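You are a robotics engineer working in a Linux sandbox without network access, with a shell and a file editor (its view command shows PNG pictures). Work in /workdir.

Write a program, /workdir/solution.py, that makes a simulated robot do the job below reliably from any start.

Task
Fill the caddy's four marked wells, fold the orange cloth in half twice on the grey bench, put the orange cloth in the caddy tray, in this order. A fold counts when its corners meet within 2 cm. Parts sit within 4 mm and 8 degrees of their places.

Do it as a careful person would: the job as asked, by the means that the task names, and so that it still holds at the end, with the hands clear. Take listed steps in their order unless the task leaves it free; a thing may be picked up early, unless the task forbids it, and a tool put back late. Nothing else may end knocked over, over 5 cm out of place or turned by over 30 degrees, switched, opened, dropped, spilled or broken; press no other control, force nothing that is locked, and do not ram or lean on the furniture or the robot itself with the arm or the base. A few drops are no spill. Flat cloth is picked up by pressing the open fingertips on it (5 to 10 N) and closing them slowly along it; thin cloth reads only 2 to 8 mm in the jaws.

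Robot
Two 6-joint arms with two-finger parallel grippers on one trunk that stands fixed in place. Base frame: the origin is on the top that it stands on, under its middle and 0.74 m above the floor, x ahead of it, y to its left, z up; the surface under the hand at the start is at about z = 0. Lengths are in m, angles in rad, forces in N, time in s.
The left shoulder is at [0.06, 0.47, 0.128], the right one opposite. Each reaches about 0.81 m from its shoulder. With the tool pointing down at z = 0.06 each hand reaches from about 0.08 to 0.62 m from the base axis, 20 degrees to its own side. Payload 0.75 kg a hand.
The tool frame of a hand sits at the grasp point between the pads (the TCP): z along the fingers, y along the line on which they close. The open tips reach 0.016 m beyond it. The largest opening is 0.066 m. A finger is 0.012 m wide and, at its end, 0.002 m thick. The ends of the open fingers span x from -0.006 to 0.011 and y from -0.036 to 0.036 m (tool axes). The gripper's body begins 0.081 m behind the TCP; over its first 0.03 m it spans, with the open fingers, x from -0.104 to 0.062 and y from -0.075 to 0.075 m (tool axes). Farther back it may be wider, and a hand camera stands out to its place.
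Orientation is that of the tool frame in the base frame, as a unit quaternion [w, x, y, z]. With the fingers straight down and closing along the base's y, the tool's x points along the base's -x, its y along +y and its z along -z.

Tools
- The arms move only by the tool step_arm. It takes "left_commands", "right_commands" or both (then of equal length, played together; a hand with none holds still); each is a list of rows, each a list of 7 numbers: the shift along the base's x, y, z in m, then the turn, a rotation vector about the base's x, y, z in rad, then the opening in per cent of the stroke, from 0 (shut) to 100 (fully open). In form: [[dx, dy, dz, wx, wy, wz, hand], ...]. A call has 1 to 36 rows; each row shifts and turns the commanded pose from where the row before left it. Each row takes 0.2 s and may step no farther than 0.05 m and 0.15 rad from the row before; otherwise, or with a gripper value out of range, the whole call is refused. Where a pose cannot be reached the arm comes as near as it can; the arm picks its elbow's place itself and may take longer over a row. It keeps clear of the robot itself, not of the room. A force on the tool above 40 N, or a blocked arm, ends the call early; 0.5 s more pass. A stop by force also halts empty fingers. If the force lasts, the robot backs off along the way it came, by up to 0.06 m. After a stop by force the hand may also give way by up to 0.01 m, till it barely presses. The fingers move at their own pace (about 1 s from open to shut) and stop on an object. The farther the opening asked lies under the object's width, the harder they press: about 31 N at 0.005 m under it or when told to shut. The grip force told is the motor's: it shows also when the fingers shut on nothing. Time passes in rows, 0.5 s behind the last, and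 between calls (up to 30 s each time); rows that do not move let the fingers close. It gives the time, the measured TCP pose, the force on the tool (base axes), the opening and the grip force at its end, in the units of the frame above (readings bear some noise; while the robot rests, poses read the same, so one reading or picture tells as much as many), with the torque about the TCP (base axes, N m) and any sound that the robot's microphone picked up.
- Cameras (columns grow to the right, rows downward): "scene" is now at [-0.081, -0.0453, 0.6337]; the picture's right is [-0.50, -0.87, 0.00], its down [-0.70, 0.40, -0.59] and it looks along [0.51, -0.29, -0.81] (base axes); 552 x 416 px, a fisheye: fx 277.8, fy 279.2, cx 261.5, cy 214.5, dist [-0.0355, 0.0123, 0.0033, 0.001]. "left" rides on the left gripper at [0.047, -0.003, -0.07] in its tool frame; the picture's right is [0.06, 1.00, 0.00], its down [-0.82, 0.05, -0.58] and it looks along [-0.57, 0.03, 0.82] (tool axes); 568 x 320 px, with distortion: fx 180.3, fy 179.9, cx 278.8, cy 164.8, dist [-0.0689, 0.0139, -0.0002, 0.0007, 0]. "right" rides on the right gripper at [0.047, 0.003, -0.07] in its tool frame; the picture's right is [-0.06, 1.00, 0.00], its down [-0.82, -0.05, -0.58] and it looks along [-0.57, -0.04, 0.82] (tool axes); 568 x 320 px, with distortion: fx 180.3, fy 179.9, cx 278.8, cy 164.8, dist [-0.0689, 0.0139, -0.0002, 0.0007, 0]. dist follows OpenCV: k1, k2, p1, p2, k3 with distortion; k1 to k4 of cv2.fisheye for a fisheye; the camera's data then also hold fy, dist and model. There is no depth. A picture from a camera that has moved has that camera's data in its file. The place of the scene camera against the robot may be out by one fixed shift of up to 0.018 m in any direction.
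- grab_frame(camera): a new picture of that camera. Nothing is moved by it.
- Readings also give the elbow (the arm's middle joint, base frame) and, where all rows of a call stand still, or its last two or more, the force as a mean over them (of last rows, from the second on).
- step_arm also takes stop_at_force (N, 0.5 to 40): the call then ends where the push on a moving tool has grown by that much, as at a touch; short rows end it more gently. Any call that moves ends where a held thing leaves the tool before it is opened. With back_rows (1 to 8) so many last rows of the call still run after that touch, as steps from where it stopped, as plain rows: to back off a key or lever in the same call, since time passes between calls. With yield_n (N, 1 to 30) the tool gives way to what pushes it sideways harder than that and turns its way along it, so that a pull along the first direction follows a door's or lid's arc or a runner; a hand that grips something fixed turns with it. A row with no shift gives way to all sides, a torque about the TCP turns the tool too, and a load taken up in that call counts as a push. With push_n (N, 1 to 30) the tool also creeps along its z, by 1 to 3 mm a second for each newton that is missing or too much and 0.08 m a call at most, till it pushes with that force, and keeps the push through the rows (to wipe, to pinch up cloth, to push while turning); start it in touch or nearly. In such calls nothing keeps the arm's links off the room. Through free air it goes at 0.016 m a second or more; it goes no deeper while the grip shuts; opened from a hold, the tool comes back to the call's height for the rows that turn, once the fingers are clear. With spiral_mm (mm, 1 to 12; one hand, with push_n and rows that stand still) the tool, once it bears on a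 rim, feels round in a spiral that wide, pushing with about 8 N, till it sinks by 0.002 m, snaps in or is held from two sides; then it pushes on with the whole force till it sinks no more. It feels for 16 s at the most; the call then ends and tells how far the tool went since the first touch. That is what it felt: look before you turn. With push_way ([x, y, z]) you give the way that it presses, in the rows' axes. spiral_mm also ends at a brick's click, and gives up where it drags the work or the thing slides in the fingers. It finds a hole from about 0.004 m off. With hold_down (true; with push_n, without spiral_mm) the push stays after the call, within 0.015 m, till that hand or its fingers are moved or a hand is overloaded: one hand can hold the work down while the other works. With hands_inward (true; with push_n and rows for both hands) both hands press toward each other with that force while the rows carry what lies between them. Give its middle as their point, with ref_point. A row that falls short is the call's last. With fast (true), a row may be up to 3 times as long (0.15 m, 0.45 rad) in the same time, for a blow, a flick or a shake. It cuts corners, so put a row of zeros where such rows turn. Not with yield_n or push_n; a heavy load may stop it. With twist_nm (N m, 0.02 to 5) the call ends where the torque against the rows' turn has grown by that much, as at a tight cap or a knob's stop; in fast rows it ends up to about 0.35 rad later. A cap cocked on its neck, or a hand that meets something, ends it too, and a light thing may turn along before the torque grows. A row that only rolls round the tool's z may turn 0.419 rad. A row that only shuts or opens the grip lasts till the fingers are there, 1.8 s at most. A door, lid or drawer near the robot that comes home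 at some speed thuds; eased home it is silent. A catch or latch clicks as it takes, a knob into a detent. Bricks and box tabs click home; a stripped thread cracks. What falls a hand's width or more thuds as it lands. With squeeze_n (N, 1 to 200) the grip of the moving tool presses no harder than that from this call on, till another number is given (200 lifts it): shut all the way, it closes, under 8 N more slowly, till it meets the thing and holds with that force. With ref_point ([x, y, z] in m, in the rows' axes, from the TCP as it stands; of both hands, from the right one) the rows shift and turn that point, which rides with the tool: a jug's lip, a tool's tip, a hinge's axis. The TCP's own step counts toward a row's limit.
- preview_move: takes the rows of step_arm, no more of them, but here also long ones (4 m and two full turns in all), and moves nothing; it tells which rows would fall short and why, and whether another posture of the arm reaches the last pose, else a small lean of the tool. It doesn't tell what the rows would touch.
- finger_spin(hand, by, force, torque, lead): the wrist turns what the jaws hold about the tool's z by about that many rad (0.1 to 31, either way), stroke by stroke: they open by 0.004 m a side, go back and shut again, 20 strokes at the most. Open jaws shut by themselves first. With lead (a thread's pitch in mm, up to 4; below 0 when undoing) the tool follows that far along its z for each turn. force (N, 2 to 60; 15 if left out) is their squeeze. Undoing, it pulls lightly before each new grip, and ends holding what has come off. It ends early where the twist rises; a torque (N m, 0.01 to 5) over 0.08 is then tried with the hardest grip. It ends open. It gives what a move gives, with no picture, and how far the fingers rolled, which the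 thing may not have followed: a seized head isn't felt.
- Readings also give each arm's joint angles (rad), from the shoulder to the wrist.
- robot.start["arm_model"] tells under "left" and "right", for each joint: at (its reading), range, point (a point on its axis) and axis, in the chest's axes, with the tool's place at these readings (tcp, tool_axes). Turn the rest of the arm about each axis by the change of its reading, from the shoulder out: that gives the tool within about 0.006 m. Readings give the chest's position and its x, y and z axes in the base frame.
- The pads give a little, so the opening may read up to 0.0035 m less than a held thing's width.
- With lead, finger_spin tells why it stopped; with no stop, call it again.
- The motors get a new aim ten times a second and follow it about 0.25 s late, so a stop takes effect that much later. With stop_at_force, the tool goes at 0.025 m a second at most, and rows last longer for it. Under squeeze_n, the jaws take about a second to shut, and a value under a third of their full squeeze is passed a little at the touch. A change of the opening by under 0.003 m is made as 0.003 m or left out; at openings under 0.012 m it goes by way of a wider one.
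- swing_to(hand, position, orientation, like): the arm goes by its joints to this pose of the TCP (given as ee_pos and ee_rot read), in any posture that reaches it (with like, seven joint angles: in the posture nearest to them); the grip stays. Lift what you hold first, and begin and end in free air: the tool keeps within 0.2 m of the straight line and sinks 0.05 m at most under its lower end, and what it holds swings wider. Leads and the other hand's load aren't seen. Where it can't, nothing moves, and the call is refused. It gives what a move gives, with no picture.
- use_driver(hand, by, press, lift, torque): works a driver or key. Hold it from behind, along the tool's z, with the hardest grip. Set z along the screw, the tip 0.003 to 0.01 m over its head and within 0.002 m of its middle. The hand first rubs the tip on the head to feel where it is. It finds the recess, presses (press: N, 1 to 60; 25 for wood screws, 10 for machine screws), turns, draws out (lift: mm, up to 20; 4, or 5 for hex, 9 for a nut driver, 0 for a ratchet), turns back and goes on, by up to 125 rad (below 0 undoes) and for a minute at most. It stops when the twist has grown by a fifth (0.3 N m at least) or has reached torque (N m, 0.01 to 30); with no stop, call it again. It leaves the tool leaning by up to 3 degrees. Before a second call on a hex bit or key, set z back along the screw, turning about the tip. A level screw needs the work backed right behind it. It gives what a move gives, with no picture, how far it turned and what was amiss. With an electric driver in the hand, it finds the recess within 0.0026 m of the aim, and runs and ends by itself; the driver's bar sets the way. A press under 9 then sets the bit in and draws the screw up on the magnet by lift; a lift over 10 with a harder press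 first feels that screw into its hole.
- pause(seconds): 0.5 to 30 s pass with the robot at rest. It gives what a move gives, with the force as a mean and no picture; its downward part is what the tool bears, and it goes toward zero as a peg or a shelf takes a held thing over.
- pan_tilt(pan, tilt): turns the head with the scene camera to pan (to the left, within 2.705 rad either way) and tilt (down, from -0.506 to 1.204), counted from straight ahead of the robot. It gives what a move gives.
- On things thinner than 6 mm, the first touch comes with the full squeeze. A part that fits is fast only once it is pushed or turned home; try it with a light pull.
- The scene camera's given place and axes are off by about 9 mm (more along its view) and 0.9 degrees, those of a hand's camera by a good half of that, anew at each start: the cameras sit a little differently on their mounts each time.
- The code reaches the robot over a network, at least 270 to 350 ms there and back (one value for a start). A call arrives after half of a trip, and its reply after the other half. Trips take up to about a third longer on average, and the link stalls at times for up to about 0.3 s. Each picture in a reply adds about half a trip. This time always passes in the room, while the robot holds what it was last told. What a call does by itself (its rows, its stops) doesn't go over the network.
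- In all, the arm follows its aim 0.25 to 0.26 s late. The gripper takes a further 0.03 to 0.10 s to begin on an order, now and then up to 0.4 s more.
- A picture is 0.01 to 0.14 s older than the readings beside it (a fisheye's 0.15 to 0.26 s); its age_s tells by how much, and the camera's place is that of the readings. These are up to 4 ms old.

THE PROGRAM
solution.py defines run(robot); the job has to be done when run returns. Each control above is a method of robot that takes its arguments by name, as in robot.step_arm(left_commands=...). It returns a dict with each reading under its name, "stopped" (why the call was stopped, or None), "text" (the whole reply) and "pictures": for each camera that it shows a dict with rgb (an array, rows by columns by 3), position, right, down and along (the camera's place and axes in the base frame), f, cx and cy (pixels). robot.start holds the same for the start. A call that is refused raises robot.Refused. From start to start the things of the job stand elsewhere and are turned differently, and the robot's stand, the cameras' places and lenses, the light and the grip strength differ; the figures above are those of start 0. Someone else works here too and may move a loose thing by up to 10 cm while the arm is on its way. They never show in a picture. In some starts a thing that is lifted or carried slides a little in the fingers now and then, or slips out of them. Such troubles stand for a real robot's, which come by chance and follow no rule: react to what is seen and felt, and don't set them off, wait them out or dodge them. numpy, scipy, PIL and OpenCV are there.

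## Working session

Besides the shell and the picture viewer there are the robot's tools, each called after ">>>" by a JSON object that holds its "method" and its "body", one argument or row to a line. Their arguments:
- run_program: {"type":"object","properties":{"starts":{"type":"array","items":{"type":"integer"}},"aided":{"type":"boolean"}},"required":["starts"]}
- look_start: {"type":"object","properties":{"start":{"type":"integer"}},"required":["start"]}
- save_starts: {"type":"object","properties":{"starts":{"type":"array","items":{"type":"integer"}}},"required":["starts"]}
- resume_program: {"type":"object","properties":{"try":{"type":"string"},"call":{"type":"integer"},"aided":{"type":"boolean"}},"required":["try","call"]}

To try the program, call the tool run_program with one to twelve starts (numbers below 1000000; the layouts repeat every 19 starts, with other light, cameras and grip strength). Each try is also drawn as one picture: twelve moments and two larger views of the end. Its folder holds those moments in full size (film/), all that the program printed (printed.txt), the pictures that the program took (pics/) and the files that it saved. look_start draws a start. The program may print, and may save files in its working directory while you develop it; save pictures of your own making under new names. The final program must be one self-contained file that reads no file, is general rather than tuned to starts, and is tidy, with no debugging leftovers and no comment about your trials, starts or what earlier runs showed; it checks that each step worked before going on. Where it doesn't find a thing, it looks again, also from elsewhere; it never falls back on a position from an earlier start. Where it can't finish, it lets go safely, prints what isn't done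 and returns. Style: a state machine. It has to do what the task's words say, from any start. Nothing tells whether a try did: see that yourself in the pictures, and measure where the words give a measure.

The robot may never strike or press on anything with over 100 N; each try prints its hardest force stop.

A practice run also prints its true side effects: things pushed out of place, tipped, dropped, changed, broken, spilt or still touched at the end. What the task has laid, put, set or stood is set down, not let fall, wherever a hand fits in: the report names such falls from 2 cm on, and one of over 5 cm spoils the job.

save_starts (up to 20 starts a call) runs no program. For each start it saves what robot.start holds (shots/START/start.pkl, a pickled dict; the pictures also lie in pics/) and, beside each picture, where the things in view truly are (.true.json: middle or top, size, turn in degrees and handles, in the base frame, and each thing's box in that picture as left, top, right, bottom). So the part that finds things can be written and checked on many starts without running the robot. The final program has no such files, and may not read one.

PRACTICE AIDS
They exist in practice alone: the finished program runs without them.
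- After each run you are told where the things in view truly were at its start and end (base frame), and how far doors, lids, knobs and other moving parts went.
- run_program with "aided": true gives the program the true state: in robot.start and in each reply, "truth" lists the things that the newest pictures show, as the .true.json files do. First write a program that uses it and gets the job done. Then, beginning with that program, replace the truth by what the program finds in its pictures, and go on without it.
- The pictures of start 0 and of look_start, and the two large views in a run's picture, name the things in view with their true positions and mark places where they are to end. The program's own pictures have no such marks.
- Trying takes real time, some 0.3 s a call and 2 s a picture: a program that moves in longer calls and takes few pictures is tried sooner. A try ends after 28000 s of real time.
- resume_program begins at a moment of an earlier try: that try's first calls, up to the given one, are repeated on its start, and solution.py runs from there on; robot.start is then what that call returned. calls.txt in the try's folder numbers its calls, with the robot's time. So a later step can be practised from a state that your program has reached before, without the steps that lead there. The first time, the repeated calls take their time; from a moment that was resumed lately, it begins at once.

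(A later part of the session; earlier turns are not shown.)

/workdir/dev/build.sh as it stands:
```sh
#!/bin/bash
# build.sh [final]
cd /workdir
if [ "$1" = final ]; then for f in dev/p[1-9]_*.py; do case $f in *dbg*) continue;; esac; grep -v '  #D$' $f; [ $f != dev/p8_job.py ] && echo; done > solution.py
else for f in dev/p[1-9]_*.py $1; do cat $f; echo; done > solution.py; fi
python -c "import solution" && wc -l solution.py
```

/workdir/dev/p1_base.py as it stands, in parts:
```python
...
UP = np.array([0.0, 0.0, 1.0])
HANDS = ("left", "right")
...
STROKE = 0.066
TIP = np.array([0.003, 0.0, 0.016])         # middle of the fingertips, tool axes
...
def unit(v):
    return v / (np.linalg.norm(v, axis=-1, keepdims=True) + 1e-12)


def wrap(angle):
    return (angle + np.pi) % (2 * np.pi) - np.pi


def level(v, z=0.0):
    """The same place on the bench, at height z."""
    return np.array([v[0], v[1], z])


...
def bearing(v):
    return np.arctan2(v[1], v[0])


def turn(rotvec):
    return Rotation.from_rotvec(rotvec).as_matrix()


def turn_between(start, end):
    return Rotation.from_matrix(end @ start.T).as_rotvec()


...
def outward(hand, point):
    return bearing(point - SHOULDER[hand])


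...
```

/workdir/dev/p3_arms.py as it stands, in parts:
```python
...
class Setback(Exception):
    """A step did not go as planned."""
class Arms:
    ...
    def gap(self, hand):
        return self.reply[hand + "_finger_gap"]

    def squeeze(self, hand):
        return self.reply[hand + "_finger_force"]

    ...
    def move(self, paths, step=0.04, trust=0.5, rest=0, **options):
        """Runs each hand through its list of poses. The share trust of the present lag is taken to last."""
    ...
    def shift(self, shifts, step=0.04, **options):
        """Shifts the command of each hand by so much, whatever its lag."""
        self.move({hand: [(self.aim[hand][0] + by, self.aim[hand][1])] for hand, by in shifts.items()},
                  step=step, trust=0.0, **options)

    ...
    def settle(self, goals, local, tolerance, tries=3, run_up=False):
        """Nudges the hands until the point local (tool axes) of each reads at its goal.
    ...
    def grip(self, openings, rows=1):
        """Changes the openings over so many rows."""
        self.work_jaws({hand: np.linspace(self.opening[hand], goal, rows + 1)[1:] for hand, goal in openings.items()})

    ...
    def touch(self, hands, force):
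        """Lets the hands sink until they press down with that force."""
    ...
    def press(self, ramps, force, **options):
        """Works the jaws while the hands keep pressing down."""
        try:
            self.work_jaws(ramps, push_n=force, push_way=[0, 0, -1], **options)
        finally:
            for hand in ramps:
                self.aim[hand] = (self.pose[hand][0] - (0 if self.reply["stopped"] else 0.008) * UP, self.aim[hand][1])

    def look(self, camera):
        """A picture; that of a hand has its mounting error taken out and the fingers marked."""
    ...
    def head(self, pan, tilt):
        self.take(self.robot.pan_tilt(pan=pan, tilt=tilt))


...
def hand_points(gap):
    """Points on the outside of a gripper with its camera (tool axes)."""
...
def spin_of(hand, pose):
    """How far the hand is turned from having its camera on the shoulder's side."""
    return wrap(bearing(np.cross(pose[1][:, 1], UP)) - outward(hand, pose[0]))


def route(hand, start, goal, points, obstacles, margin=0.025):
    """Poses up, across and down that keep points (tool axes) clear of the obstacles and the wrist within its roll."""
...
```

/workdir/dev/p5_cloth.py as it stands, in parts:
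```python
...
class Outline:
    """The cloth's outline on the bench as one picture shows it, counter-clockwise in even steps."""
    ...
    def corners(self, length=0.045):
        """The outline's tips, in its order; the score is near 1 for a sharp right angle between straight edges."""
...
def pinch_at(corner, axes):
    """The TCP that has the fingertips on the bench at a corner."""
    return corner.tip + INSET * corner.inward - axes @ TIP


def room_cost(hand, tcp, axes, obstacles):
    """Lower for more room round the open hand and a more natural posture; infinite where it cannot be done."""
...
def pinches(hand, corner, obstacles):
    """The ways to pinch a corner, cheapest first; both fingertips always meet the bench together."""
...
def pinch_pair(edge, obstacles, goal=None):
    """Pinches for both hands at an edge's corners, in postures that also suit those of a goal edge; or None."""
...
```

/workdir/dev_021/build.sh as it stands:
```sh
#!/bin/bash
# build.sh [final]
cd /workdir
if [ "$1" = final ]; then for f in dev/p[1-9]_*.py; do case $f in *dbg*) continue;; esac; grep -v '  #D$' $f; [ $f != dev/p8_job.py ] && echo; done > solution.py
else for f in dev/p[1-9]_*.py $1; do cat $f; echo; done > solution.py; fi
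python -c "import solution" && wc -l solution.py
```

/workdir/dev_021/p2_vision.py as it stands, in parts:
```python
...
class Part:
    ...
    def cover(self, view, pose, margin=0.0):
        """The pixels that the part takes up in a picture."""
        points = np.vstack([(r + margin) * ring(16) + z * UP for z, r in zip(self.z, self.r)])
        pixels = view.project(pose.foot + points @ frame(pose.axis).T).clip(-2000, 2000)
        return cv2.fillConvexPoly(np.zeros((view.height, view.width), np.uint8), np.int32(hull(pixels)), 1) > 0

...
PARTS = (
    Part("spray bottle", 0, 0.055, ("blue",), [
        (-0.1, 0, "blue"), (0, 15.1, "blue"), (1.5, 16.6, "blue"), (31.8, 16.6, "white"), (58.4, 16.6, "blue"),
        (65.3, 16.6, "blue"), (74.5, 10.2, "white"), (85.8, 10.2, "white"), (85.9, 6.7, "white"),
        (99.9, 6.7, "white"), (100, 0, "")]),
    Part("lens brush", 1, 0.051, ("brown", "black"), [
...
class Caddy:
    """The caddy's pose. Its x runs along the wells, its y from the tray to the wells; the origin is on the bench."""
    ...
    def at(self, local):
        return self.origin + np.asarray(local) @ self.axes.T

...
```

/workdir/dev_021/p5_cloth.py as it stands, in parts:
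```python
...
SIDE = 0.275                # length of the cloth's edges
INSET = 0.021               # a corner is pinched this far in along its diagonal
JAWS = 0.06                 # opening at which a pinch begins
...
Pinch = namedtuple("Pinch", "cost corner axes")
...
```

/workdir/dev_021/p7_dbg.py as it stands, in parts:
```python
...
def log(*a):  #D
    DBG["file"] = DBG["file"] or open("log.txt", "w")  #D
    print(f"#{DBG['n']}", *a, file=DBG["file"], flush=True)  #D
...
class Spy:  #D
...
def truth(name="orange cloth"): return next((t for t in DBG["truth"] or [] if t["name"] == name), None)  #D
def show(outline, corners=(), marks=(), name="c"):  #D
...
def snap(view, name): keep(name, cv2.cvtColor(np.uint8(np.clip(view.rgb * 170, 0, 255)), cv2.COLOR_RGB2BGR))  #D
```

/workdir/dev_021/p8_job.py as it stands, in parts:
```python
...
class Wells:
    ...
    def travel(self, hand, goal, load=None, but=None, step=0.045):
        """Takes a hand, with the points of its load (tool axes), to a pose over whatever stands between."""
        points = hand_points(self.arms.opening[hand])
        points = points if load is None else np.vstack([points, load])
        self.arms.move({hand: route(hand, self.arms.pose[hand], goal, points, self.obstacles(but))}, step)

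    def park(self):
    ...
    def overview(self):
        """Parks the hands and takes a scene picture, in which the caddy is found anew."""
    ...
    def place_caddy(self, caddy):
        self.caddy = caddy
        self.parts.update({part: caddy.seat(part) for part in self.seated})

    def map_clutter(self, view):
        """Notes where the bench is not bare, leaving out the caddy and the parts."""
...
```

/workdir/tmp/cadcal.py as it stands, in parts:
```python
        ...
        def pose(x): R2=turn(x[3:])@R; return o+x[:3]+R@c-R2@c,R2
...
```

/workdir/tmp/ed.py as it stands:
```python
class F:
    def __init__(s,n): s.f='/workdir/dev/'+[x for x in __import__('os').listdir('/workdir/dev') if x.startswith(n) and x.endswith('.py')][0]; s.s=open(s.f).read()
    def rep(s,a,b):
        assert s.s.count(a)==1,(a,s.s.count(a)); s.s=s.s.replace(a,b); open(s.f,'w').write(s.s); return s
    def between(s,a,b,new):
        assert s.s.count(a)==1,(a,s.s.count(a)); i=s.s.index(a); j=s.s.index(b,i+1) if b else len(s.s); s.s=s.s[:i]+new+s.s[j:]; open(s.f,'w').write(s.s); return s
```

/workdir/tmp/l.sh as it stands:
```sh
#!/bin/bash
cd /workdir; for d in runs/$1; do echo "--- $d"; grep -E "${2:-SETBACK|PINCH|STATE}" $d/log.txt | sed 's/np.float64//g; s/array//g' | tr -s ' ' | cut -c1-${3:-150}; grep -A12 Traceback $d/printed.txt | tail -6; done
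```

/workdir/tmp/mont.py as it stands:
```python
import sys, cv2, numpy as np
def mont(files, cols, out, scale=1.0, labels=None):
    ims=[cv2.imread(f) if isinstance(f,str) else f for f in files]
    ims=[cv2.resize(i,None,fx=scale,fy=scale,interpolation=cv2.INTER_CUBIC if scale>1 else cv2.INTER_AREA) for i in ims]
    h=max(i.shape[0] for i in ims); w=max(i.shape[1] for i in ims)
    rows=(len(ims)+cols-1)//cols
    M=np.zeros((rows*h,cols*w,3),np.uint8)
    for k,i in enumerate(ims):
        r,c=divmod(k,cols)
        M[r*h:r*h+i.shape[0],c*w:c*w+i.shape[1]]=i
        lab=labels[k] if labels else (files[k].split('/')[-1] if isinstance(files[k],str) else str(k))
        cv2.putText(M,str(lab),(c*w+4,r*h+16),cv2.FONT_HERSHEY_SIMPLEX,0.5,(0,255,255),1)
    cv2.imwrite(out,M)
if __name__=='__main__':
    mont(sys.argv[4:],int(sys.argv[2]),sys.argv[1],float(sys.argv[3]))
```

```bash
cd /workdir; cat > dev/p9_fold.py <<'E'
# ---------------------------------------------------------------- the cloth's part of the job

NEAR, FAR = 0.16, 0.62      # the ends of the lane along which the cloth is worked
ARC = ((0.21, 0.084), (0.5, 0.119), (0.7, 0.094), (0.86, 0.052), (1.0, 0.016))     # a fold: share of the way, height
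LAY = ((0.54, 0.285), (0.42, 0.235), (0.23, 0.07), (0.175, 0.035), (0.17, 0.028))  # laying down: x, z
CLOTH_TRIES = 14


class Job(Wells):

    def __init__(self, robot):
        super().__init__(robot)
        self.tilts = {hand: [] for hand in HANDS}
        self.drift = np.zeros(3)        # where the hands find the cloth against where the scene camera has it
        self.lane = None
        self.outline = self.edge = self.far = self.plans = None
        self.creases = []               # for each fold made, the way that its crease faces
        self.before = None              # the sides of the cloth before the last fold, until that is checked

    # ------------------------------------------------------------ shared steps

    def see_cloth(self):
        """Parks the hands and takes the cloth's outline from the scene camera."""
        self.park()
        self.arms.head(0.25, 1.05)
        view = self.arms.look("scene")
        view.free = ~np.any([part.cover(view, pose, 0.01) for part, pose in self.parts.items()], 0)
        view.origin = view.origin + self.drift
        self.outline = Outline(view, np.array([0.36, 0.12, 0.0]), 0.36, 0.002)
        show(self.outline, self.outline.corners(), name="s")  #D

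    def find_lane(self):
        """The y of the strip of bench that has most room once the cloth is taken off it."""
        gaps = np.linalg.norm(self.clutter[:, None, :2] - self.outline.points[:, :2], axis=2).min(1)
        within = np.linalg.norm(self.clutter[:, :2] - self.outline.middle[:2], axis=1) < 0.08
        self.clutter = self.clutter[(gaps > 0.035) & ~within]
        obstacles = self.obstacles()
        beside = obstacles[(obstacles[:, 0] > 0.12) & (obstacles[:, 0] < 0.56)]
        ys = np.arange(0.0, 0.17, 0.005)
        room = (np.abs(beside[:, 1] - ys[:, None]) - beside[:, 2]).min(1)
        log("lane", ys[room.argmax()], room.max())  #D
        return ys[room.argmax()]

    def see_corner(self, hand, corner, reach):
        """The corner as a hand's camera shows it, within reach of where it was expected."""
        outline = Outline(self.arms.look(hand), corner.tip, 0.11, 0.001)
        found = [c for c in outline.corners(0.035)
                 if np.linalg.norm(c.tip - corner.tip) < reach and c.inward @ corner.inward > 0.7]
        show(outline, found, [corner.tip], "h")  #D
        if not found:
            raise Setback("the cloth's corner is not where it was")
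        return max(found, key=lambda c: c.score - np.linalg.norm(c.tip - corner.tip) / reach)

    def sight(self, plans):
        """Looks at each hand's corner from two heights. How the corner seems to shift tells how the hand truly leans."""
        arms, paths, sighted = self.arms, {}, {}
        for hand, plan in plans.items():
            arms.opening[hand] = STROKE
            goal = (pinch_at(plan.corner, plan.axes) + 0.1 * plan.axes[:, 2] / plan.axes[2, 2], plan.axes)
            poses = route(hand, arms.pose[hand], goal, hand_points(STROKE), self.obstacles())
            paths[hand] = poses + poses[-1:] * (4 - len(poses))
        arms.move(paths, 0.045)
        far = {hand: (self.see_corner(hand, plan.corner, 0.05), arms.pose[hand][0][2]) for hand, plan in plans.items()}
        axes = {hand: turn(np.cross(plan.corner.inward, far[hand][0].inward) * (len(self.creases) == 0)) @ plan.axes
                for hand, plan in plans.items()}
        arms.move({hand: [(pinch_at(far[hand][0], axes[hand]) + 0.025 * UP, axes[hand])] for hand in plans}, 0.025, 1.0)
        for hand, (before, height) in far.items():
            corner = self.see_corner(hand, before, 0.02)
            slope = (before.tip - corner.tip) / (height - arms.pose[hand][0][2])
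            across = axes[hand][:, 1] @ turn(outward(hand, corner.tip) * UP)
            if min(before.score, corner.score) > 0.4 and np.linalg.norm(slope) < 0.15:
                self.tilts[hand].append((across, slope @ axes[hand][:, 1]))
            tilt = self.tilt(hand, corner.tip, axes[hand])
            log("corner", hand, round(before.score, 2), round(corner.score, 2), corner.tip, "off", (1000 * (corner.tip - plans[hand].corner.tip)).round(), "vis %.1f used %.1f" % (np.degrees(slope @ axes[hand][:, 1]), np.degrees(tilt @ axes[hand][:, 1])), "true", near_truth(corner.tip))  #D
            corner = corner._replace(tip=corner.tip - 0.025 * tilt)
            sighted[hand] = Pinch(plans[hand].cost, corner, turn(np.cross(tilt, UP)) @ axes[hand])
        self.drift += 0.5 * np.mean([sighted[hand].corner.tip - plans[hand].corner.tip for hand in plans], 0)
        return sighted

    def tilt(self, hand, point, axes):
        """How a hand truly leans along the line of its jaws, from its sightings; later ones count more."""
        rows = np.array([np.r_[across[:2], slope] for across, slope in self.tilts[hand]]).reshape(-1, 3)
        rows = np.vstack([rows * 0.7 ** np.arange(len(rows))[::-1, None], 0.15 * np.eye(2, 3)])
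        across = axes[:, 1] @ turn(outward(hand, point) * UP)
        return np.linalg.lstsq(rows[:, :2], rows[:, 2], rcond=None)[0] @ across[:2] * axes[:, 1]

    def pinch(self, plans):
        """Sweeps a sighted corner up between the fingertips of each of the hands, and lifts it."""
        arms = self.arms
        goals = {hand: pinch_at(plan.corner, plan.axes) + 0.007 * UP for hand, plan in plans.items()}
        arms.opening.update({hand: JAWS for hand in plans})
        arms.move({hand: [(goals[hand], plans[hand].axes)] for hand in plans}, 0.01, 1.0)
        arms.settle(goals, np.zeros(3), np.array([0.003, 0.003, 0.006]))
        arms.touch(plans, 7)
        for hand in plans: log("touch", hand, (1000 * (arms.pose[hand][0] - pinch_at(*plans[hand][1:]))).round(1))  #D
        for ramp in ((*np.linspace(JAWS, 0.012, 8)[1:], 0.0), (0.0,), (0.0,)):
            try:
                arms.press({hand: ramp for hand in plans}, 7)
                break
            except Setback:
                pass
        arms.shift({hand: 0.04 * UP + 0.01 * plan.corner.inward for hand, plan in plans.items()}, 0.015)
        for hand in plans: log("PINCH", hand, arms.gap(hand), arms.squeeze(hand), round(plans[hand].cost, 1), near_truth(arms.point(hand, TIP)))  #D
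        self.check_hold(plans)

    def check_hold(self, hands):
        if not all(self.arms.gap(hand) > 0.0006 and self.arms.squeeze(hand) > 2.5 for hand in hands):
            raise Setback("the cloth is not in the fingers")

    def let_go(self, hands):
        self.arms.grip({hand: 0.035 for hand in hands}, 3)
        self.arms.shift({hand: 0.08 * UP for hand in hands}, 0.03)

    def slide(self, hand, poses, force):
        """Presses the fingertips on the cloth at the first pose and draws it along through the others."""
        arms = self.arms
        arms.move({hand: [(poses[0][0] + 0.009 * UP, poses[0][1])]}, 0.02, 1.0)
        arms.touch([hand], force)
        height = arms.aim[hand][0][2]
        arms.move({hand: [(level(point, height), axes) for point, axes in poses[1:]]}, 0.015, 0.0,
                  push_n=force, push_way=[0, 0, -1])
        arms.aim[hand] = arms.pose[hand]
        arms.shift({hand: 0.08 * UP}, 0.03)

    # ------------------------------------------------------------ deciding what the cloth needs

    def survey_cloth(self):
        self.tries["cloth"] += 1
        self.see_cloth()
        if self.lane is None:
            self.lane = self.find_lane()
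        log("AREA", round(self.outline.area / SIDE ** 2, 2), len(self.creases), [(round(s.flaw, 1), round(1000 * s.span)) for s in self.outline.sides()], [(round(e.flaw, 1), round(np.degrees(bearing(e.out)))) for e in sorted(self.outline.hems(), key=first)[:2]]); T("survey")  #D
        if self.tries["cloth"] > CLOTH_TRIES:
            return None
        if self.before:
            return self.check_fold
        return (self.judge_open, self.judge_strip, self.judge_square)[len(self.creases)]

    def judge_open(self):
        """A flat cloth is folded, one that shows a whole side is spread by it, and any other is dragged open."""
        sides = self.outline.sides()
        if sides and all(side.flaw + ((side.span - SIDE) / 0.02) ** 2 < 3 for side in sides):
            return self.face(min(sides, key=lambda side: side.out[0]), self.fold_cloth)
        hems = [edge for edge in self.outline.hems() if edge.flaw < 3.5]
        if hems:
            return self.face(min(hems, key=lambda edge: edge.flaw + edge.out[0]), self.spread_cloth)
        return self.drag_cloth

    def judge_strip(self):
        """The strip is folded from the end that, facing the robot, has the first crease on the right."""
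        sides = self.outline.sides()
        if not sides:
            return None
        return self.face(max(sides, key=lambda side: side.out @ np.cross(self.creases[0], UP)), self.fold_cloth)

    def judge_square(self):
        corner = min(self.outline.corners(), key=lambda c: (c.tip - self.outline.middle) @ -sum(self.creases))
        options = pinches("right", corner, self.obstacles())
        if not options:
            return None
        self.plans = {"right": options[0]}
        return self.carry_cloth

    def face(self, edge, state):
        """Goes on to a state if both hands can take the edge; if not, the edge is first turned to the robot."""
        self.edge = edge
        self.far = min(self.outline.sides(), key=lambda side: side.out @ edge.out) if state == self.fold_cloth else None
        self.plans = pinch_pair(edge, self.obstacles(), self.far) if edge.out[0] < -0.8 else None
        if self.plans: log("PAIR", [(round(p.cost, 1), round(np.degrees(bearing(np.cross(p.axes[:, 1], UP)))), round(np.degrees(np.arccos(-p.axes[2, 2])))) for p in self.plans.values()])  #D
        return state if self.plans else self.turn_cloth

    def check_fold(self):
        before, self.before = self.before, None
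        return self.survey_cloth

    # ------------------------------------------------------------ working the cloth

    def drag_cloth(self):
        """Drags a corner along the bench to an end of the lane, which draws the cloth open."""
        arms, hand, middle, options = self.arms, "left", self.outline.middle, []
        for corner, x in product(self.outline.corners(), (NEAR - 0.03, FAR)):
            goal = np.array([x, self.lane, 0.0])
            gain = np.linalg.norm(goal - middle) - np.linalg.norm(corner.tip - middle)
            out = unit(corner.tip - middle) @ unit(goal - middle)
            options.append((2 * (1 - out) ** 2 - 5 * corner.score - 50 * gain, corner, goal))
        _, corner, goal = min(options, key=first)
        log("DRAG", corner, goal)  #D
        plan = Pinch(0.0, corner, tool_axes(outward(hand, corner.tip)))
        try:
            plan = self.sight({hand: plan})[hand]
        except Setback:
            pass
        spot = pinch_at(plan.corner, plan.axes)
        arms.opening[hand] = 0.004
        arms.move({hand: [(spot + 0.05 * UP, plan.axes)]}, 0.02, 1.0, rest=4)
        self.slide(hand, [(spot, plan.axes), (goal, plan.axes)], 5)
        return self.survey_cloth

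    def turn_cloth(self):
        """Presses the open fingers on an edge and leads it round to the robot, as one leads a trailer."""
        edge, obstacles, options = self.edge, self.obstacles(), []
        angle = wrap(np.pi - bearing(edge.out))
        outs = np.array([turn(share * angle * UP) @ edge.out for share in np.linspace(0, 1, 7)])
        axle = (edge.left.tip + edge.right.tip) / 2 - 0.225 * edge.out
        trip = np.array([NEAR + 0.225, self.lane, 0.0]) - axle
        pulls = np.r_[0, np.cumsum(np.maximum(0.2, outs[1:] @ unit(trip)) ** 2)]
        spots = axle + trip * pulls[:, None] / pulls[-1] + 0.19 * outs
        for hand, flip, lean in product(HANDS, (0.0, np.pi), (0.0, 0.3, -0.3, 0.55, -0.55)):
            poses = []
            for spot, out in zip(spots, outs):
                axes = tool_axes(bearing(out) + flip, lean)
                axes = turn(np.cross(self.tilt(hand, spot, axes), UP)) @ axes
                poses.append((spot - axes @ TIP, axes))
            spins = np.array([spin_of(hand, pose) for pose in poses])
            costs = [min(room_cost(hand, *pose, obstacles), 20) for pose in poses]
            options.append((max(costs) + np.mean(costs) + 2 * lean ** 2 + 50 * (np.abs(np.diff(spins)).max() > 3), hand, poses))
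        cost, hand, poses = min(options, key=first)
        log("TURN", round(np.degrees(angle)), hand, round(cost, 1), spots[0], trip)  #D
        self.arms.opening[hand] = STROKE
        self.travel(hand, (poses[0][0] + 0.06 * UP, poses[0][1]))
        self.slide(hand, poses, 8)
        self.creases = [turn(angle * UP) @ crease for crease in self.creases]
        return self.survey_cloth

    def spread_cloth(self):
        """Hangs the cloth from two corners and lays it down toward the robot."""
        arms = self.arms
        self.pinch(self.sight(self.plans))

        def through(stations):
            half = SIDE / 2 - INSET / np.sqrt(2) - 0.003
            return {hand: [(np.array([x, self.lane + side * half, z]), tool_axes(-side * np.pi / 4)) for x, z in stations]
                    for hand, side in zip(HANDS, (1, -1))}

        start = np.mean([arms.pose[hand][0][0] for hand in HANDS])
        arms.move(through([(start + 0.08, 0.2), (LAY[0][0], 0.33), (LAY[0][0], 0.31)]), 0.035, rest=8)
        T("hang")  #D
        arms.move(through(LAY), 0.02)
        T("laid")  #D
        self.let_go(HANDS)
        return self.survey_cloth

    def fold_cloth(self):
        """Takes the near corners in an arc onto the far ones."""
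        arms, paths, ends = self.arms, {}, {}
        goals = self.sight({hand: self.plans[hand]._replace(corner=corner, axes=self.vary(hand, self.plans[hand].axes))
                            for hand, corner in zip(HANDS, (self.far.right, self.far.left))})
        arms.shift({hand: 0.03 * UP for hand in HANDS})
        plans = self.sight(self.plans)
        T("before")  #D
        self.pinch(plans)
        self.before = self.outline.sides()
        self.creases.append(self.edge.out)
        for hand in HANDS:
            start, ends[hand] = (plan.corner.tip + INSET * plan.corner.inward for plan in (plans[hand], goals[hand]))
            twist = turn_between(plans[hand].axes, goals[hand].axes)
            stations = [(start + share * (ends[hand] - start) + height * UP, turn(share * twist) @ plans[hand].axes)
                        for share, height in ARC]
            paths[hand] = [(point - axes @ TIP, axes) for point, axes in stations]
        arms.move(paths, 0.015, 1.0)
        arms.settle({hand: ends[hand] + 0.01 * UP for hand in HANDS}, TIP, np.array([0.003, 0.003, 0.004]))
        T("down"); log("  tips", [arms.point(h, TIP) for h in HANDS], [arms.gap(h) for h in HANDS])  #D
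        for h in HANDS: snap(arms.look(h), "w")  #D
        self.let_go(HANDS)
        for h in HANDS: snap(arms.look(h), "w")  #D
        T("FOLD%d" % len(self.creases))  #D
        return self.survey_cloth

    def vary(self, hand, axes):
        return axes

    def carry_cloth(self):
        """Draws the folded cloth by its closed corner over the tray's wall and along the tray's diagonal."""
        arms, hand, obstacles = self.arms, "right", self.obstacles()
        plans = self.sight(self.plans)
        self.pinch(plans)
        tray, tip = level(self.caddy.at(Caddy.TRAY)), level(arms.point(hand, TIP))
        pull = max((unit(level(self.caddy.axes @ [side, 1, 0])) for side in (1, -1)), key=lambda v: v @ (tray - tip))
        end, yaw = tray + (SIDE * np.sqrt(2) / 4 - INSET) * pull, bearing(-pull)
        cost, axes = min(((room_cost(hand, end + 0.012 * UP - axes @ TIP, axes, obstacles) + abs(axes[2, 0]), axes)
                          for axes in (tool_axes(yaw, lean) for lean in np.arange(-0.6, 0.41, 0.1))), key=first)
        entry = tray - 0.12 * pull
        ahead = turn(wrap(bearing(tip - entry) - bearing(plans[hand].corner.inward)) * UP) @ plans[hand].axes
        log("CARRY", tray, pull, cost, np.degrees(np.arcsin(axes[2, 0])))  #D
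        stations = [(entry + self.high * UP, ahead), (tray - 0.03 * pull + self.high * UP, axes), (end - 0.02 * pull + 0.035 * UP, axes), (end + 0.018 * UP, axes)]
        for point, axes in stations:
            arms.move({hand: [(point - axes @ TIP, axes)]}, 0.012, 1.0)
            snap(arms.look("scene"), "v"); snap(arms.look(hand), "w"); T("carry")  #D
        self.let_go([hand])
        snap(arms.look(hand), "w")  #D
        self.park(); self.arms.head(-0.3, 1.05); snap(arms.look("scene"), "v"); T("END")  #D
        return None

    high = 0.045

    def free_cloth(self):
        self.let_go(HANDS)
        return self.survey_cloth

    def run(self, state=None):
        state = state or self.survey
        while state and self.tries["setback"] < 6:
            log("== STATE", state.__name__, self.arms.reply["t"], self.move and self.move.part.name)  #D
            try:
                state = state()
            except Setback as setback:
                log("SETBACK", setback)  #D
                self.tries["setback"] += 1
                state = self.free_cloth if self.tries["cloth"] else self.recover


def run(robot):
    robot = Spy(robot)  #D
    Job(robot).run()
E
cat >> dev/p7_dbg.py <<'E'
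def T(tag):  #D
    t = truth()  #D
    if t:  #D
        c = np.array(t["own_corners"]); d = np.linalg.norm(c[:, None] - c, axis=2) * 1000  #D
        log("T", tag, t["lies_open"], t["top_z"], " ".join(str(np.round(1000 * p).astype(int)) for p in c), "meet", sorted(int(d[i, j]) for i in range(4) for j in range(i) if d[i, j] < 70))  #D
def near_truth(p):  #D
    t = truth()  #D
    if t:  #D
        c = np.array(t["own_corners"]) - p; i = np.linalg.norm(c, axis=1).argmin(); return int(i), np.round(1000 * c[i]).astype(int)  #D
E
cat > dev/x_res.py <<'E'
class X(Job):
    def begin(self):
        view = self.overview(); self.seated = set(PARTS); self.place_caddy(self.caddy); self.map_clutter(view)
        return self.survey_cloth
def run(robot):
    x = X(Spy(robot)); x.tries["setback"] = 4; x.tries["cloth"] = 5; x.run(x.begin)
E
dev/build.sh dev/x_res.py; tail -3 runs/021_start1/calls.txt; grep -n "grab_frame" runs/021_start1/calls.txt | tail -3; grep AREA runs/021_start{1,5,9}/log.txt | cut -c1-60 | tr '\n' ' '
```

```text
1757 solution.py
237 502.3 s step_arm
238 504.0 s step_arm
239 505.2 s step_arm
213:213 448.0 s grab_frame
214:214 448.6 s grab_frame
224:224 472.7 s grab_frame
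runs/021_start1/log.txt:#105 AREA 0.3 runs/021_start1/log.txt:#119 AREA 0.4 runs/021_start1/log.txt:#132 AREA 0.55 runs/021_start1/log.txt:#141 AREA 0.55 runs/021_start1/log.txt:#155 AREA 0.65 runs/021_start1/log.txt:#208 AREA 0.98 runs/021_start1/log.txt:#224 AREA 0.95 runs/021_start5/log.txt:#136 AREA 0.29 runs/021_start5/log.txt:#150 AREA 0.71 runs/021_start5/log.txt:#164 AREA 0.92 runs/021_start5/log.txt:#216 AREA 0.86 runs/021_start5/log.txt:#245 AREA 0.92 runs/021_start5/log.txt:#262 AREA 0.95 runs/021_start5/log.txt:#276 AREA 0.99 runs/021_start9/log.txt:#138 AREA 0.26 runs/021_start9/log.txt:#152 AREA 0.25 runs/021_start9/log.txt:#167 AREA 0.7 runs/021_start9/log.txt:#176 AREA 0.62 runs/021_start9/log.txt:#190 AREA 0.8 runs/021_start9/log.txt:#243 AREA 1.01 runs/021_start9/log.txt:#272 AREA 0.99 runs/021_start9/log.txt:#300 AREA 0.89 
```

>>> {"method": "resume_program", "body": {
  "try": "021_start5",
  "call": 276,
  "aided": true
}}

```text
start 5: the program ran to its end; ended at 804 s after 93 calls; force stops 0; side effects: none; picture: runs/022_start5/film.png
truly, at the start (base frame, m): teal caddy middle [0.449, -0.206, 0.014], turned -92.0 degrees; small spray bottle middle [0.387, -0.007, 0.05], turned 25.0 degrees; lens brush middle [0.494, -0.052, 0.048], turned 148.0 degrees; swab tube middle [0.448, 0.084, 0.04], turned 126.0 degrees; air duster can middle [0.182, -0.18, 0.05], turned -43.0 degrees; orange cloth middle [0.29, 0.153, 0.018], its own corners [[0.251, 0.25, 0.025], [0.272, 0.165, 0.001], [0.245, 0.1, 0.018], [0.325, 0.253, 0.001]], 28% lying open; grey bench top [0.341, -0.025, 0.0], turned -90.0 degrees; caddy tray top [0.422, -0.205, 0.004], turned -92.0 degrees; white panel meter middle [0.326, -0.36, 0.021],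 turned -90.0 degrees; black panel meter middle [0.246, -0.36, 0.021], turned -90.0 degrees; grey panel meter middle [0.406, -0.36, 0.021], turned -90.0 degrees; black pointer knob middle [0.298, -0.438, 0.01], turned -90.0 degrees; red mushroom head middle [0.364, -0.438, 0.013], turned -90.0 degrees; blue pointer knob middle [0.237, -0.438, 0.01], turned -90.0 degrees; yellow patch lead middle [0.325, 0.434, 0.003]; purple patch lead middle [0.237, 0.434, 0.003]
truly, at the end (base frame, m): teal caddy middle [0.459, -0.253, 0.014], turned -73.0 degrees; small spray bottle middle [0.533, -0.153, 0.054], turned 11.0 degrees; lens brush middle [0.546, -0.201, 0.052], turned -174.0 degrees; swab tube middle [0.561, -0.246, 0.044], turned 121.0 degrees; air duster can middle [0.574, -0.295, 0.054], turned -37.0 degrees; orange cloth middle [0.455, 0.01, 0.003], its own corners [[0.459, 0.202, 0.007], [0.269, 0.01, 0.004], [0.427, -0.158, 0.001], [0.633, 0.006, 0.02]], 93% lying open; grey bench top [0.341, -0.025, 0.0], turned -90.0 degrees; caddy tray top [0.433, -0.261, 0.004], turned -73.0 degrees; blue pointer knob middle [0.237, -0.438, 0.01], turned -90.0 degrees; black pointer knob middle [0.298, -0.438, 0.01], turned -90.0 degrees; black panel meter middle [0.246, -0.36, 0.021], turned -90.0 degrees; purple network plug middle [0.217, 0.57, 0.007], turned 0.0 degrees; purple network plug middle [0.259, 0.57, 0.007], turned 0.0 degrees; purple patch lead middle [0.237, 0.434, 0.003]; red mushroom head middle [0.364, -0.438, 0.013], turned -90.0 degrees; white panel meter middle [0.326, -0.36, 0.021], turned -90.0 degrees
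```

```bash
cd /workdir; ls runs | tail -3; tmp/l.sh '022_start5' "STATE|SETBACK|AREA|PAIR|TURN|DRAG|PINCH|corner| T |CARRY|lane" 200
```

```text
021_start6
021_start9
022_start5
--- runs/022_start5
#3 == STATE begin 591.5 None
#5 == STATE survey_cloth 594.7 None
#7 lane 0.0 0.03
#7 AREA 0.99 0 [((0.8), 270), ((0.7), 274), ((0.6), 269), ((0.6), 275)] [((0.6), -123), ((0.7), 147)]
#7 T survey 0.97 0.021 [250 349 10] [105 118 4] [329 -31 8] [465 196 21] meet []
#7 == STATE judge_open 597.3 None
#7 == STATE turn_cloth 597.3 None
#7 TURN 33 left 34.5 [0.2103 0.2259 0. ] [ 0.0145 -0.1237 0. ]
#13 == STATE survey_cloth 611.9 None
#16 AREA 0.84 0 [((1.2), 261), ((4.6), 263), ((5.9), 194), ((0.5), 276)] [((0.5), -90), ((2.0), 4)]
#16 T survey 0.84 0.032 [128 109 5] [139 -81 4] [412 -83 6] [377 177 22] meet []
#16 == STATE judge_open 617.7 None
#16 == STATE turn_cloth 617.7 None
#16 TURN -90 right 23.5 [ 0.2805 -0.0361 0. ] [ 0.1044 -0.1539 0. ]
#22 == STATE survey_cloth 633.2 None
#25 AREA 0.75 0 [((2.3), 266), ((1.9), 271), ((0.8), 196), ((10.8), 210)] [((1.9), 67), ((2.7), -36)]
#25 T survey 0.75 0.03 [159 208 14] [94 18 3] [ 250 -120 1] [394 97 21] meet []
#25 == STATE judge_open 638.6 None
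#25 == STATE turn_cloth 638.6 None
#25 TURN 113 left 32.1 [0.2738 0.1278 0. ] [0.1867 0.0465 0. ]
#31 == STATE survey_cloth 654.7 None
#34 AREA 0.66 0 [((4.1), 253), ((13.9), 200), ((5.2), 170), ((1.4), 274)] [((1.4), -63), ((6.3), 47)]
#34 T survey 0.67 0.037 [ 84 -17 4] [ 167 -164 3] [412 -44 1] [212 122 21] meet []
#34 == STATE judge_open 660.4 None
#34 == STATE turn_cloth 660.4 None
#34 TURN -117 right 26.0 [ 0.2761 -0.0623 0. ] [ 0.1939 -0.1077 0. ]
#40 == STATE survey_cloth 677.7 None
#43 AREA 0.65 0 [((4.7), 263), ((3.3), 270), ((1.7), 159), ((9.8), 197)] [((3.4), 82), ((5.3), -26)]
#43 T survey 0.65 0.031 [105 167 5] [97 1 4] [ 255 -116 1] [358 122 21] meet []
#43 == STATE judge_open 683.2 None
#43 == STATE turn_cloth 683.2 None
#43 TURN 98 left 34.4 [0.236 0.117 0. ] [0.1765 0.071 0. ]
#49 == STATE survey_cloth 698.6 None
#52 AREA 0.63 0 [((5.3), 253), ((11.3), 205), ((7.1), 144), ((1.2), 269)] [((1.3), -55), ((7.4), 59)]
#52 T survey 0.64 0.035 [ 85 -48 2] [ 191 -149 5] [413 4 1] [183 126 20] meet []
#52 == STATE judge_open 704.2 None
#52 == STATE turn_cloth 704.2 None
#52 TURN -125 right 26.2 [ 0.2845 -0.0348 0. ] [ 0.2095 -0.1209 0. ]
#58 == STATE survey_cloth 722.3 None
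#61 AREA 0.67 0 [((2.5), 268), ((4.3), 263), ((6.3), 157), ((2.6), 226)] [((2.7), -43), ((4.9), 60)]
#61 T survey 0.67 0.03 [167 198 10] [99 59 4] [ 220 -130 1] [391 70 20] meet []
#61 == STATE judge_open 727.7 None
#61 == STATE turn_cloth 727.7 None
#61 TURN -137 right 31.5 [0.2902 0.0024 0. ] [ 0.234 -0.1316 0. ]
#67 == STATE survey_cloth 747.5 None
#70 AREA 0.72 0 [((1.7), 264), ((6.8), 223), ((29.6), 159), ((3.4), 265)] [((2.3), 64), ((3.9), -44)]
#70 T survey 0.72 0.026 [426 66 8] [183 186 5] [101 -25 10] [ 238 -113 21] meet []
#70 == STATE judge_open 753.0 None
#70 == STATE turn_cloth 753.0 None
#70 TURN 116 left 32.2 [0.292 0.106 0. ] [0.1772 0.0643 0. ]
#76 == STATE survey_cloth 769.8 None
#79 AREA 0.71 0 [((4.0), 273), ((10.4), 201), ((2.3), 211), ((3.0), 261)] [((3.9), -47), ((4.0), 47)]
#79 T survey 0.71 0.035 [202 140 3] [105 -41 1] [ 201 -219 11] [389 -42 20] meet []
#79 == STATE judge_open 775.3 None
#79 == STATE drag_cloth 775.3 None
#79 DRAG Corner(score=(0.4429627026902476), tip=([ 0.4026, -0.0382, 0. ]), inward=([-0.9858, 0.1677, -0. ])) [0.62 0. 0. ]
#83 corner left 0.27 0.29 [ 0.3951 -0.0533 0. ] off [ -8. -15. 0.] vis -1.7 used 0.0 true (3, ([-6, 11, 20]))
#90 == STATE survey_cloth 796.9 None
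#93 AREA 0.9 0 [] [((0.6), 44), ((0.8), 135)]
#93 T survey 0.93 0.02 [459 202 7] [269 10 4] [ 427 -158 1] [633 6 20] meet []
```

```bash
cd /workdir; python - <<'E'
exec(open('/workdir/tmp/ed.py').read())
f=F('p9')
f.rep('''        gaps = np.linalg.norm(self.clutter[:, None, :2] - self.outline.points[:, :2], axis=2).min(1)
        within = np.linalg.norm(self.clutter[:, :2] - self.outline.middle[:2], axis=1) < 0.08
        self.clutter = self.clutter[(gaps > 0.035) & ~within]
''','''        border = np.float32(self.outline.points[:, :2])
        self.clutter = self.clutter[[cv2.pointPolygonTest(border, (x, y), True) < -0.035 for x, y, _, _ in self.clutter]]
''')
E
sed -i 's/x.tries\["cloth"\] = 5/x.tries["cloth"] = 8/' dev/x_res.py; dev/build.sh dev/x_res.py
```

```text
1756 solution.py
```

>>> {"method": "resume_program", "body": {
  "try": "021_start5",
  "call": 276,
  "aided": true
}}

```text
start 5: the program ran to its end; ended at 787 s after 112 calls; force stops 0; side effects: none; picture: runs/023_start5/film.png
truly, at the start (base frame, m): teal caddy middle [0.449, -0.206, 0.014], turned -92.0 degrees; small spray bottle middle [0.387, -0.007, 0.05], turned 25.0 degrees; lens brush middle [0.494, -0.052, 0.048], turned 148.0 degrees; swab tube middle [0.448, 0.084, 0.04], turned 126.0 degrees; air duster can middle [0.182, -0.18, 0.05], turned -43.0 degrees; orange cloth middle [0.29, 0.153, 0.018], its own corners [[0.251, 0.25, 0.025], [0.272, 0.165, 0.001], [0.245, 0.1, 0.018], [0.325, 0.253, 0.001]], 28% lying open; grey bench top [0.341, -0.025, 0.0], turned -90.0 degrees; caddy tray top [0.422, -0.205, 0.004], turned -92.0 degrees; white panel meter middle [0.326, -0.36, 0.021], turned -90.0 degrees; black panel meter middle [0.246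, -0.36, 0.021], turned -90.0 degrees; grey panel meter middle [0.406, -0.36, 0.021], turned -90.0 degrees; black pointer knob middle [0.298, -0.438, 0.01], turned -90.0 degrees; red mushroom head middle [0.364, -0.438, 0.013], turned -90.0 degrees; blue pointer knob middle [0.237, -0.438, 0.01], turned -90.0 degrees; yellow patch lead middle [0.325, 0.434, 0.003]; purple patch lead middle [0.237, 0.434, 0.003]
truly, at the end (base frame, m): teal caddy middle [0.425, -0.253, 0.014], turned -101.0 degrees; small spray bottle middle [0.535, -0.198, 0.054], turned -1.0 degrees; lens brush middle [0.528, -0.247, 0.052], turned 160.0 degrees; swab tube middle [0.519, -0.293, 0.044], turned 93.0 degrees; air duster can middle [0.509, -0.343, 0.054], turned -65.0 degrees; orange cloth middle [0.471, -0.179, 0.022], its own corners [[0.545, -0.082, 0.005], [0.482, -0.121, 0.002], [0.498, -0.151, 0.001], [0.521, -0.102, 0.011]], 24% lying open; grey bench top [0.341, -0.025, 0.0], turned -90.0 degrees; caddy tray top [0.398, -0.248, 0.004], turned -101.0 degrees; blue pointer knob middle [0.237, -0.438, 0.01], turned -90.0 degrees; black pointer knob middle [0.298, -0.438, 0.01], turned -90.0 degrees; black panel meter middle [0.246, -0.36, 0.021], turned -90.0 degrees; purple network plug middle [0.217, 0.57, 0.007], turned 0.0 degrees; red mushroom head middle [0.364, -0.438, 0.013], turned -90.0 degrees; purple patch lead middle [0.237, 0.434, 0.003]; purple network plug middle [0.259, 0.57, 0.007], turned 0.0 degrees; white panel meter middle [0.325, -0.361, 0.021], turned -91.0 degrees
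```

```bash
cd /workdir; tmp/l.sh '023_start5' "STATE|SETBACK|AREA|PAIR|TURN|DRAG|PINCH|corner| T |CARRY|lane|tips" 200
```

```text
--- runs/023_start5
#3 == STATE begin 591.4 None
#5 == STATE survey_cloth 594.6 None
#7 lane 0.13 0.217858122888388
#7 AREA 0.99 0 [((0.6), 271), ((0.5), 275), ((0.4), 269), ((0.5), 274)] [((0.5), 57), ((0.5), -123)]
#7 T survey 0.97 0.021 [250 349 10] [105 118 4] [329 -31 8] [465 196 21] meet []
#7 == STATE judge_open 597.1 None
#7 PAIR [((0.7), -76, 23), ((0.9), 32, 23)]
#7 == STATE fold_cloth 597.1 None
#12 corner left 0.27 0.28 [0.4772 0.1888 0. ] off [ -7. -21. 0.] vis -4.4 used 0.0 true (3, ([-12, 7, 21]))
#13 corner right 0.59 0.42 [ 0.3347 -0.0393 0. ] off [ -4. -21. 0.] vis 3.4 used 3.3 true (2, ([-6, 8, 8]))
#19 corner left 0.57 0.67 [0.2529 0.3492 0. ] off [-0. -9. 0.] vis 0.3 used 0.3 true (0, ([-3, 0, 10]))
#20 corner right 0.76 0.8 [0.109 0.1125 0. ] off [ 0. -18. 0.] vis 0.7 used 1.0 true (1, ([-4, 6, 4]))
#20 T before 0.97 0.021 [250 349 10] [105 118 4] [329 -31 8] [465 196 21] meet []
#25 PINCH left 0.0023 11.9 0.7 (0, ([-8, 12, 6]))
#25 PINCH right 0.0014 10.4 0.9 (1, ([-14, 1, -5]))
#29 T down 0.45 0.024 [454 202 12] [321 -21 10] [324 -30 1] [479 195 12] meet [13, 25]
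#29 tips [([0.4584, 0.1887, 0.0061]), ([ 0.3329, -0.0236, 0.009 ])] [0.0023, 0.0012]
#35 T FOLD1 0.5 0.039 [493 174 39] [329 -20 20] [325 -21 3] [486 194 17] meet [17, 30]
#35 == STATE survey_cloth 642.9 None
#38 AREA 0.51 1 [((4.2), 259), ((2.6), 136), ((0.4), 282), ((1.8), 137)] [((0.6), 139), ((5.4), -41)]
#38 T survey 0.5 0.039 [493 174 39] [329 -20 20] [325 -21 3] [486 194 17] meet [17, 30]
#38 == STATE check_fold 649.5 None
#38 == STATE survey_cloth 649.5 None
#40 AREA 0.51 1 [((4.2), 259), ((2.6), 136), ((0.4), 282), ((1.8), 137)] [((0.6), 139), ((5.4), -41)]
#40 T survey 0.5 0.039 [493 174 39] [329 -20 20] [325 -21 3] [486 194 17] meet [17, 30]
#40 == STATE judge_strip 651.4 None
#40 == STATE turn_cloth 651.4 None
#40 TURN 134 left 1.2 [0.4414 0.1899 0. ] [0.0746 0.0777 0. ]
#46 == STATE survey_cloth 669.9 None
#49 AREA 0.5 1 [((1.5), 133), ((4.0), 246), ((4.8), 141), ((1.0), 285)] [((1.5), -91), ((7.7), 88)]
#49 T survey 0.49 0.035 [186 191 35] [432 178 20] [435 176 3] [166 165 17] meet [17, 37]
#49 == STATE judge_strip 674.9 None
#49 PAIR [((0.1), -63, 0), ((0.7), 48, 32)]
#49 == STATE fold_cloth 674.9 None
#54 corner left 0.47 0.39 [0.4365 0.1787 0. ] off [-5. -1. 0.] vis 0.5 used 0.3 true (2, ([-1, -3, 3]))
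#55 corner right 0.38 0.29 [0.4521 0.0597 0. ] off [ 5. 12. 0.] vis 3.4 used 4.4 true (2, ([-17, 116, 3]))
#61 corner left 0.24 0.25 [0.1852 0.1937 0. ] off [-11. 3. 0.] vis 1.9 used 0.2 true (0, ([ 1, -3, 35]))
#62 corner right 0.89 0.89 [0.1668 0.0529 0. ] off [ 5. -0. 0.] vis 0.3 used 0.9 true (3, ([ -1, 112, 17]))
#62 T before 0.49 0.035 [186 191 35] [432 178 20] [435 176 3] [166 165 17] meet [17, 37]
#67 PINCH left 0.0032 32.6 0.1 (3, ([ -9, -2, -12]))
#67 PINCH right 0.0026 5.5 0.7 (3, ([-2, 99, -4]))
#71 T down 0.22 0.045 [412 177 45] [429 193 1] [427 178 1] [407 161 6] meet [15, 26, 39, 42, 46, 49]
#71 tips [([0.4197, 0.1659, 0.0059]), ([0.4355, 0.0665, 0.0109])] [0.0032, 0.0026]
#77 T FOLD2 0.24 0.054 [428 169 54] [425 192 11] [423 178 1] [395 152 14] meet [17, 40, 48, 50, 53, 54]
#77 == STATE survey_cloth 725.1 None
#80 AREA 0.25 2 [((5.3), 111), ((8.2), 147), ((5.7), 126), ((1.1), 149)] [((69.4), -51), ((71.4), -85)]
#80 T survey 0.24 0.054 [428 169 54] [425 192 11] [423 178 1] [395 152 14] meet [17, 40, 48, 50, 53, 54]
#80 == STATE check_fold 731.9 None
#80 == STATE survey_cloth 731.9 None
#82 AREA 0.25 2 [((5.3), 111), ((5.3), 122), ((6.6), 150), ((1.1), 149)] [((69.4), -51), ((71.5), -85)]
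#82 T survey 0.24 0.054 [428 169 54] [425 192 11] [423 178 1] [395 152 14] meet [17, 40, 48, 50, 53, 54]
#82 == STATE judge_square 733.9 None
#82 == STATE carry_cloth 733.9 None
#86 corner right 0.8 0.83 [0.3222 0.0527 0. ] off [-1. -1. 0.] vis 3.5 used 2.9 true (3, ([73, 99, 14]))
#91 PINCH right 0.0032 32.7 0.1 (3, ([86, 84, 10]))
#91 CARRY [ 0.4854 -0.1979 0. ] [-0.7554 -0.6553 0. ] 1.7564661876109977 28.64788975654117
#94 T carry 0.22 0.078 [479 60 5] [454 -6 11] [470 -6 1] [507 37 30] meet [18, 44, 63, 66]
#97 T carry 0.24 0.069 [588 -7 4] [523 -48 8] [534 -60 1] [583 -44 28] meet [17, 44, 58, 63]
#100 T carry 0.23 0.058 [555 -71 5] [ 492 -110 1] [ 514 -132 6] [535 -94 17] meet [31, 32, 44, 48]
#103 T carry 0.23 0.063 [545 -82 5] [ 482 -121 1] [ 499 -152 1] [ 522 -103 11] meet [31, 35, 44, 55]
#107 SETBACK the arm fell short of its aim
#107 == STATE free_cloth 779.0 None
#109 == STATE survey_cloth 782.3 None
#112 AREA 0.21 2 [] [((106.7), 40), ((240.8), -140)]
#112 T survey 0.24 0.061 [545 -82 5] [ 482 -121 2] [ 498 -151 1] [ 521 -102 11] meet [31, 34, 44, 55]
```

```bash
cd /workdir; ls -l --time-style=full-iso runs/023_start5/*.jpg | awk '{print $7,$9}' | sort | sed -n '1p;$p'; python tmp/mont.py tmp/a.png 4 0.8 runs/023_start5/{w0030,w0031,w0034,w0035,s0038,s0049,w0072,w0073,w0076,w0077,s0080,v0093,v0096,v0099,v0102,w0103}.jpg
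```

```text
01:36:05.660311304 runs/023_start5/s0007.jpg
01:48:04.130887037 runs/023_start5/s0112.jpg
```

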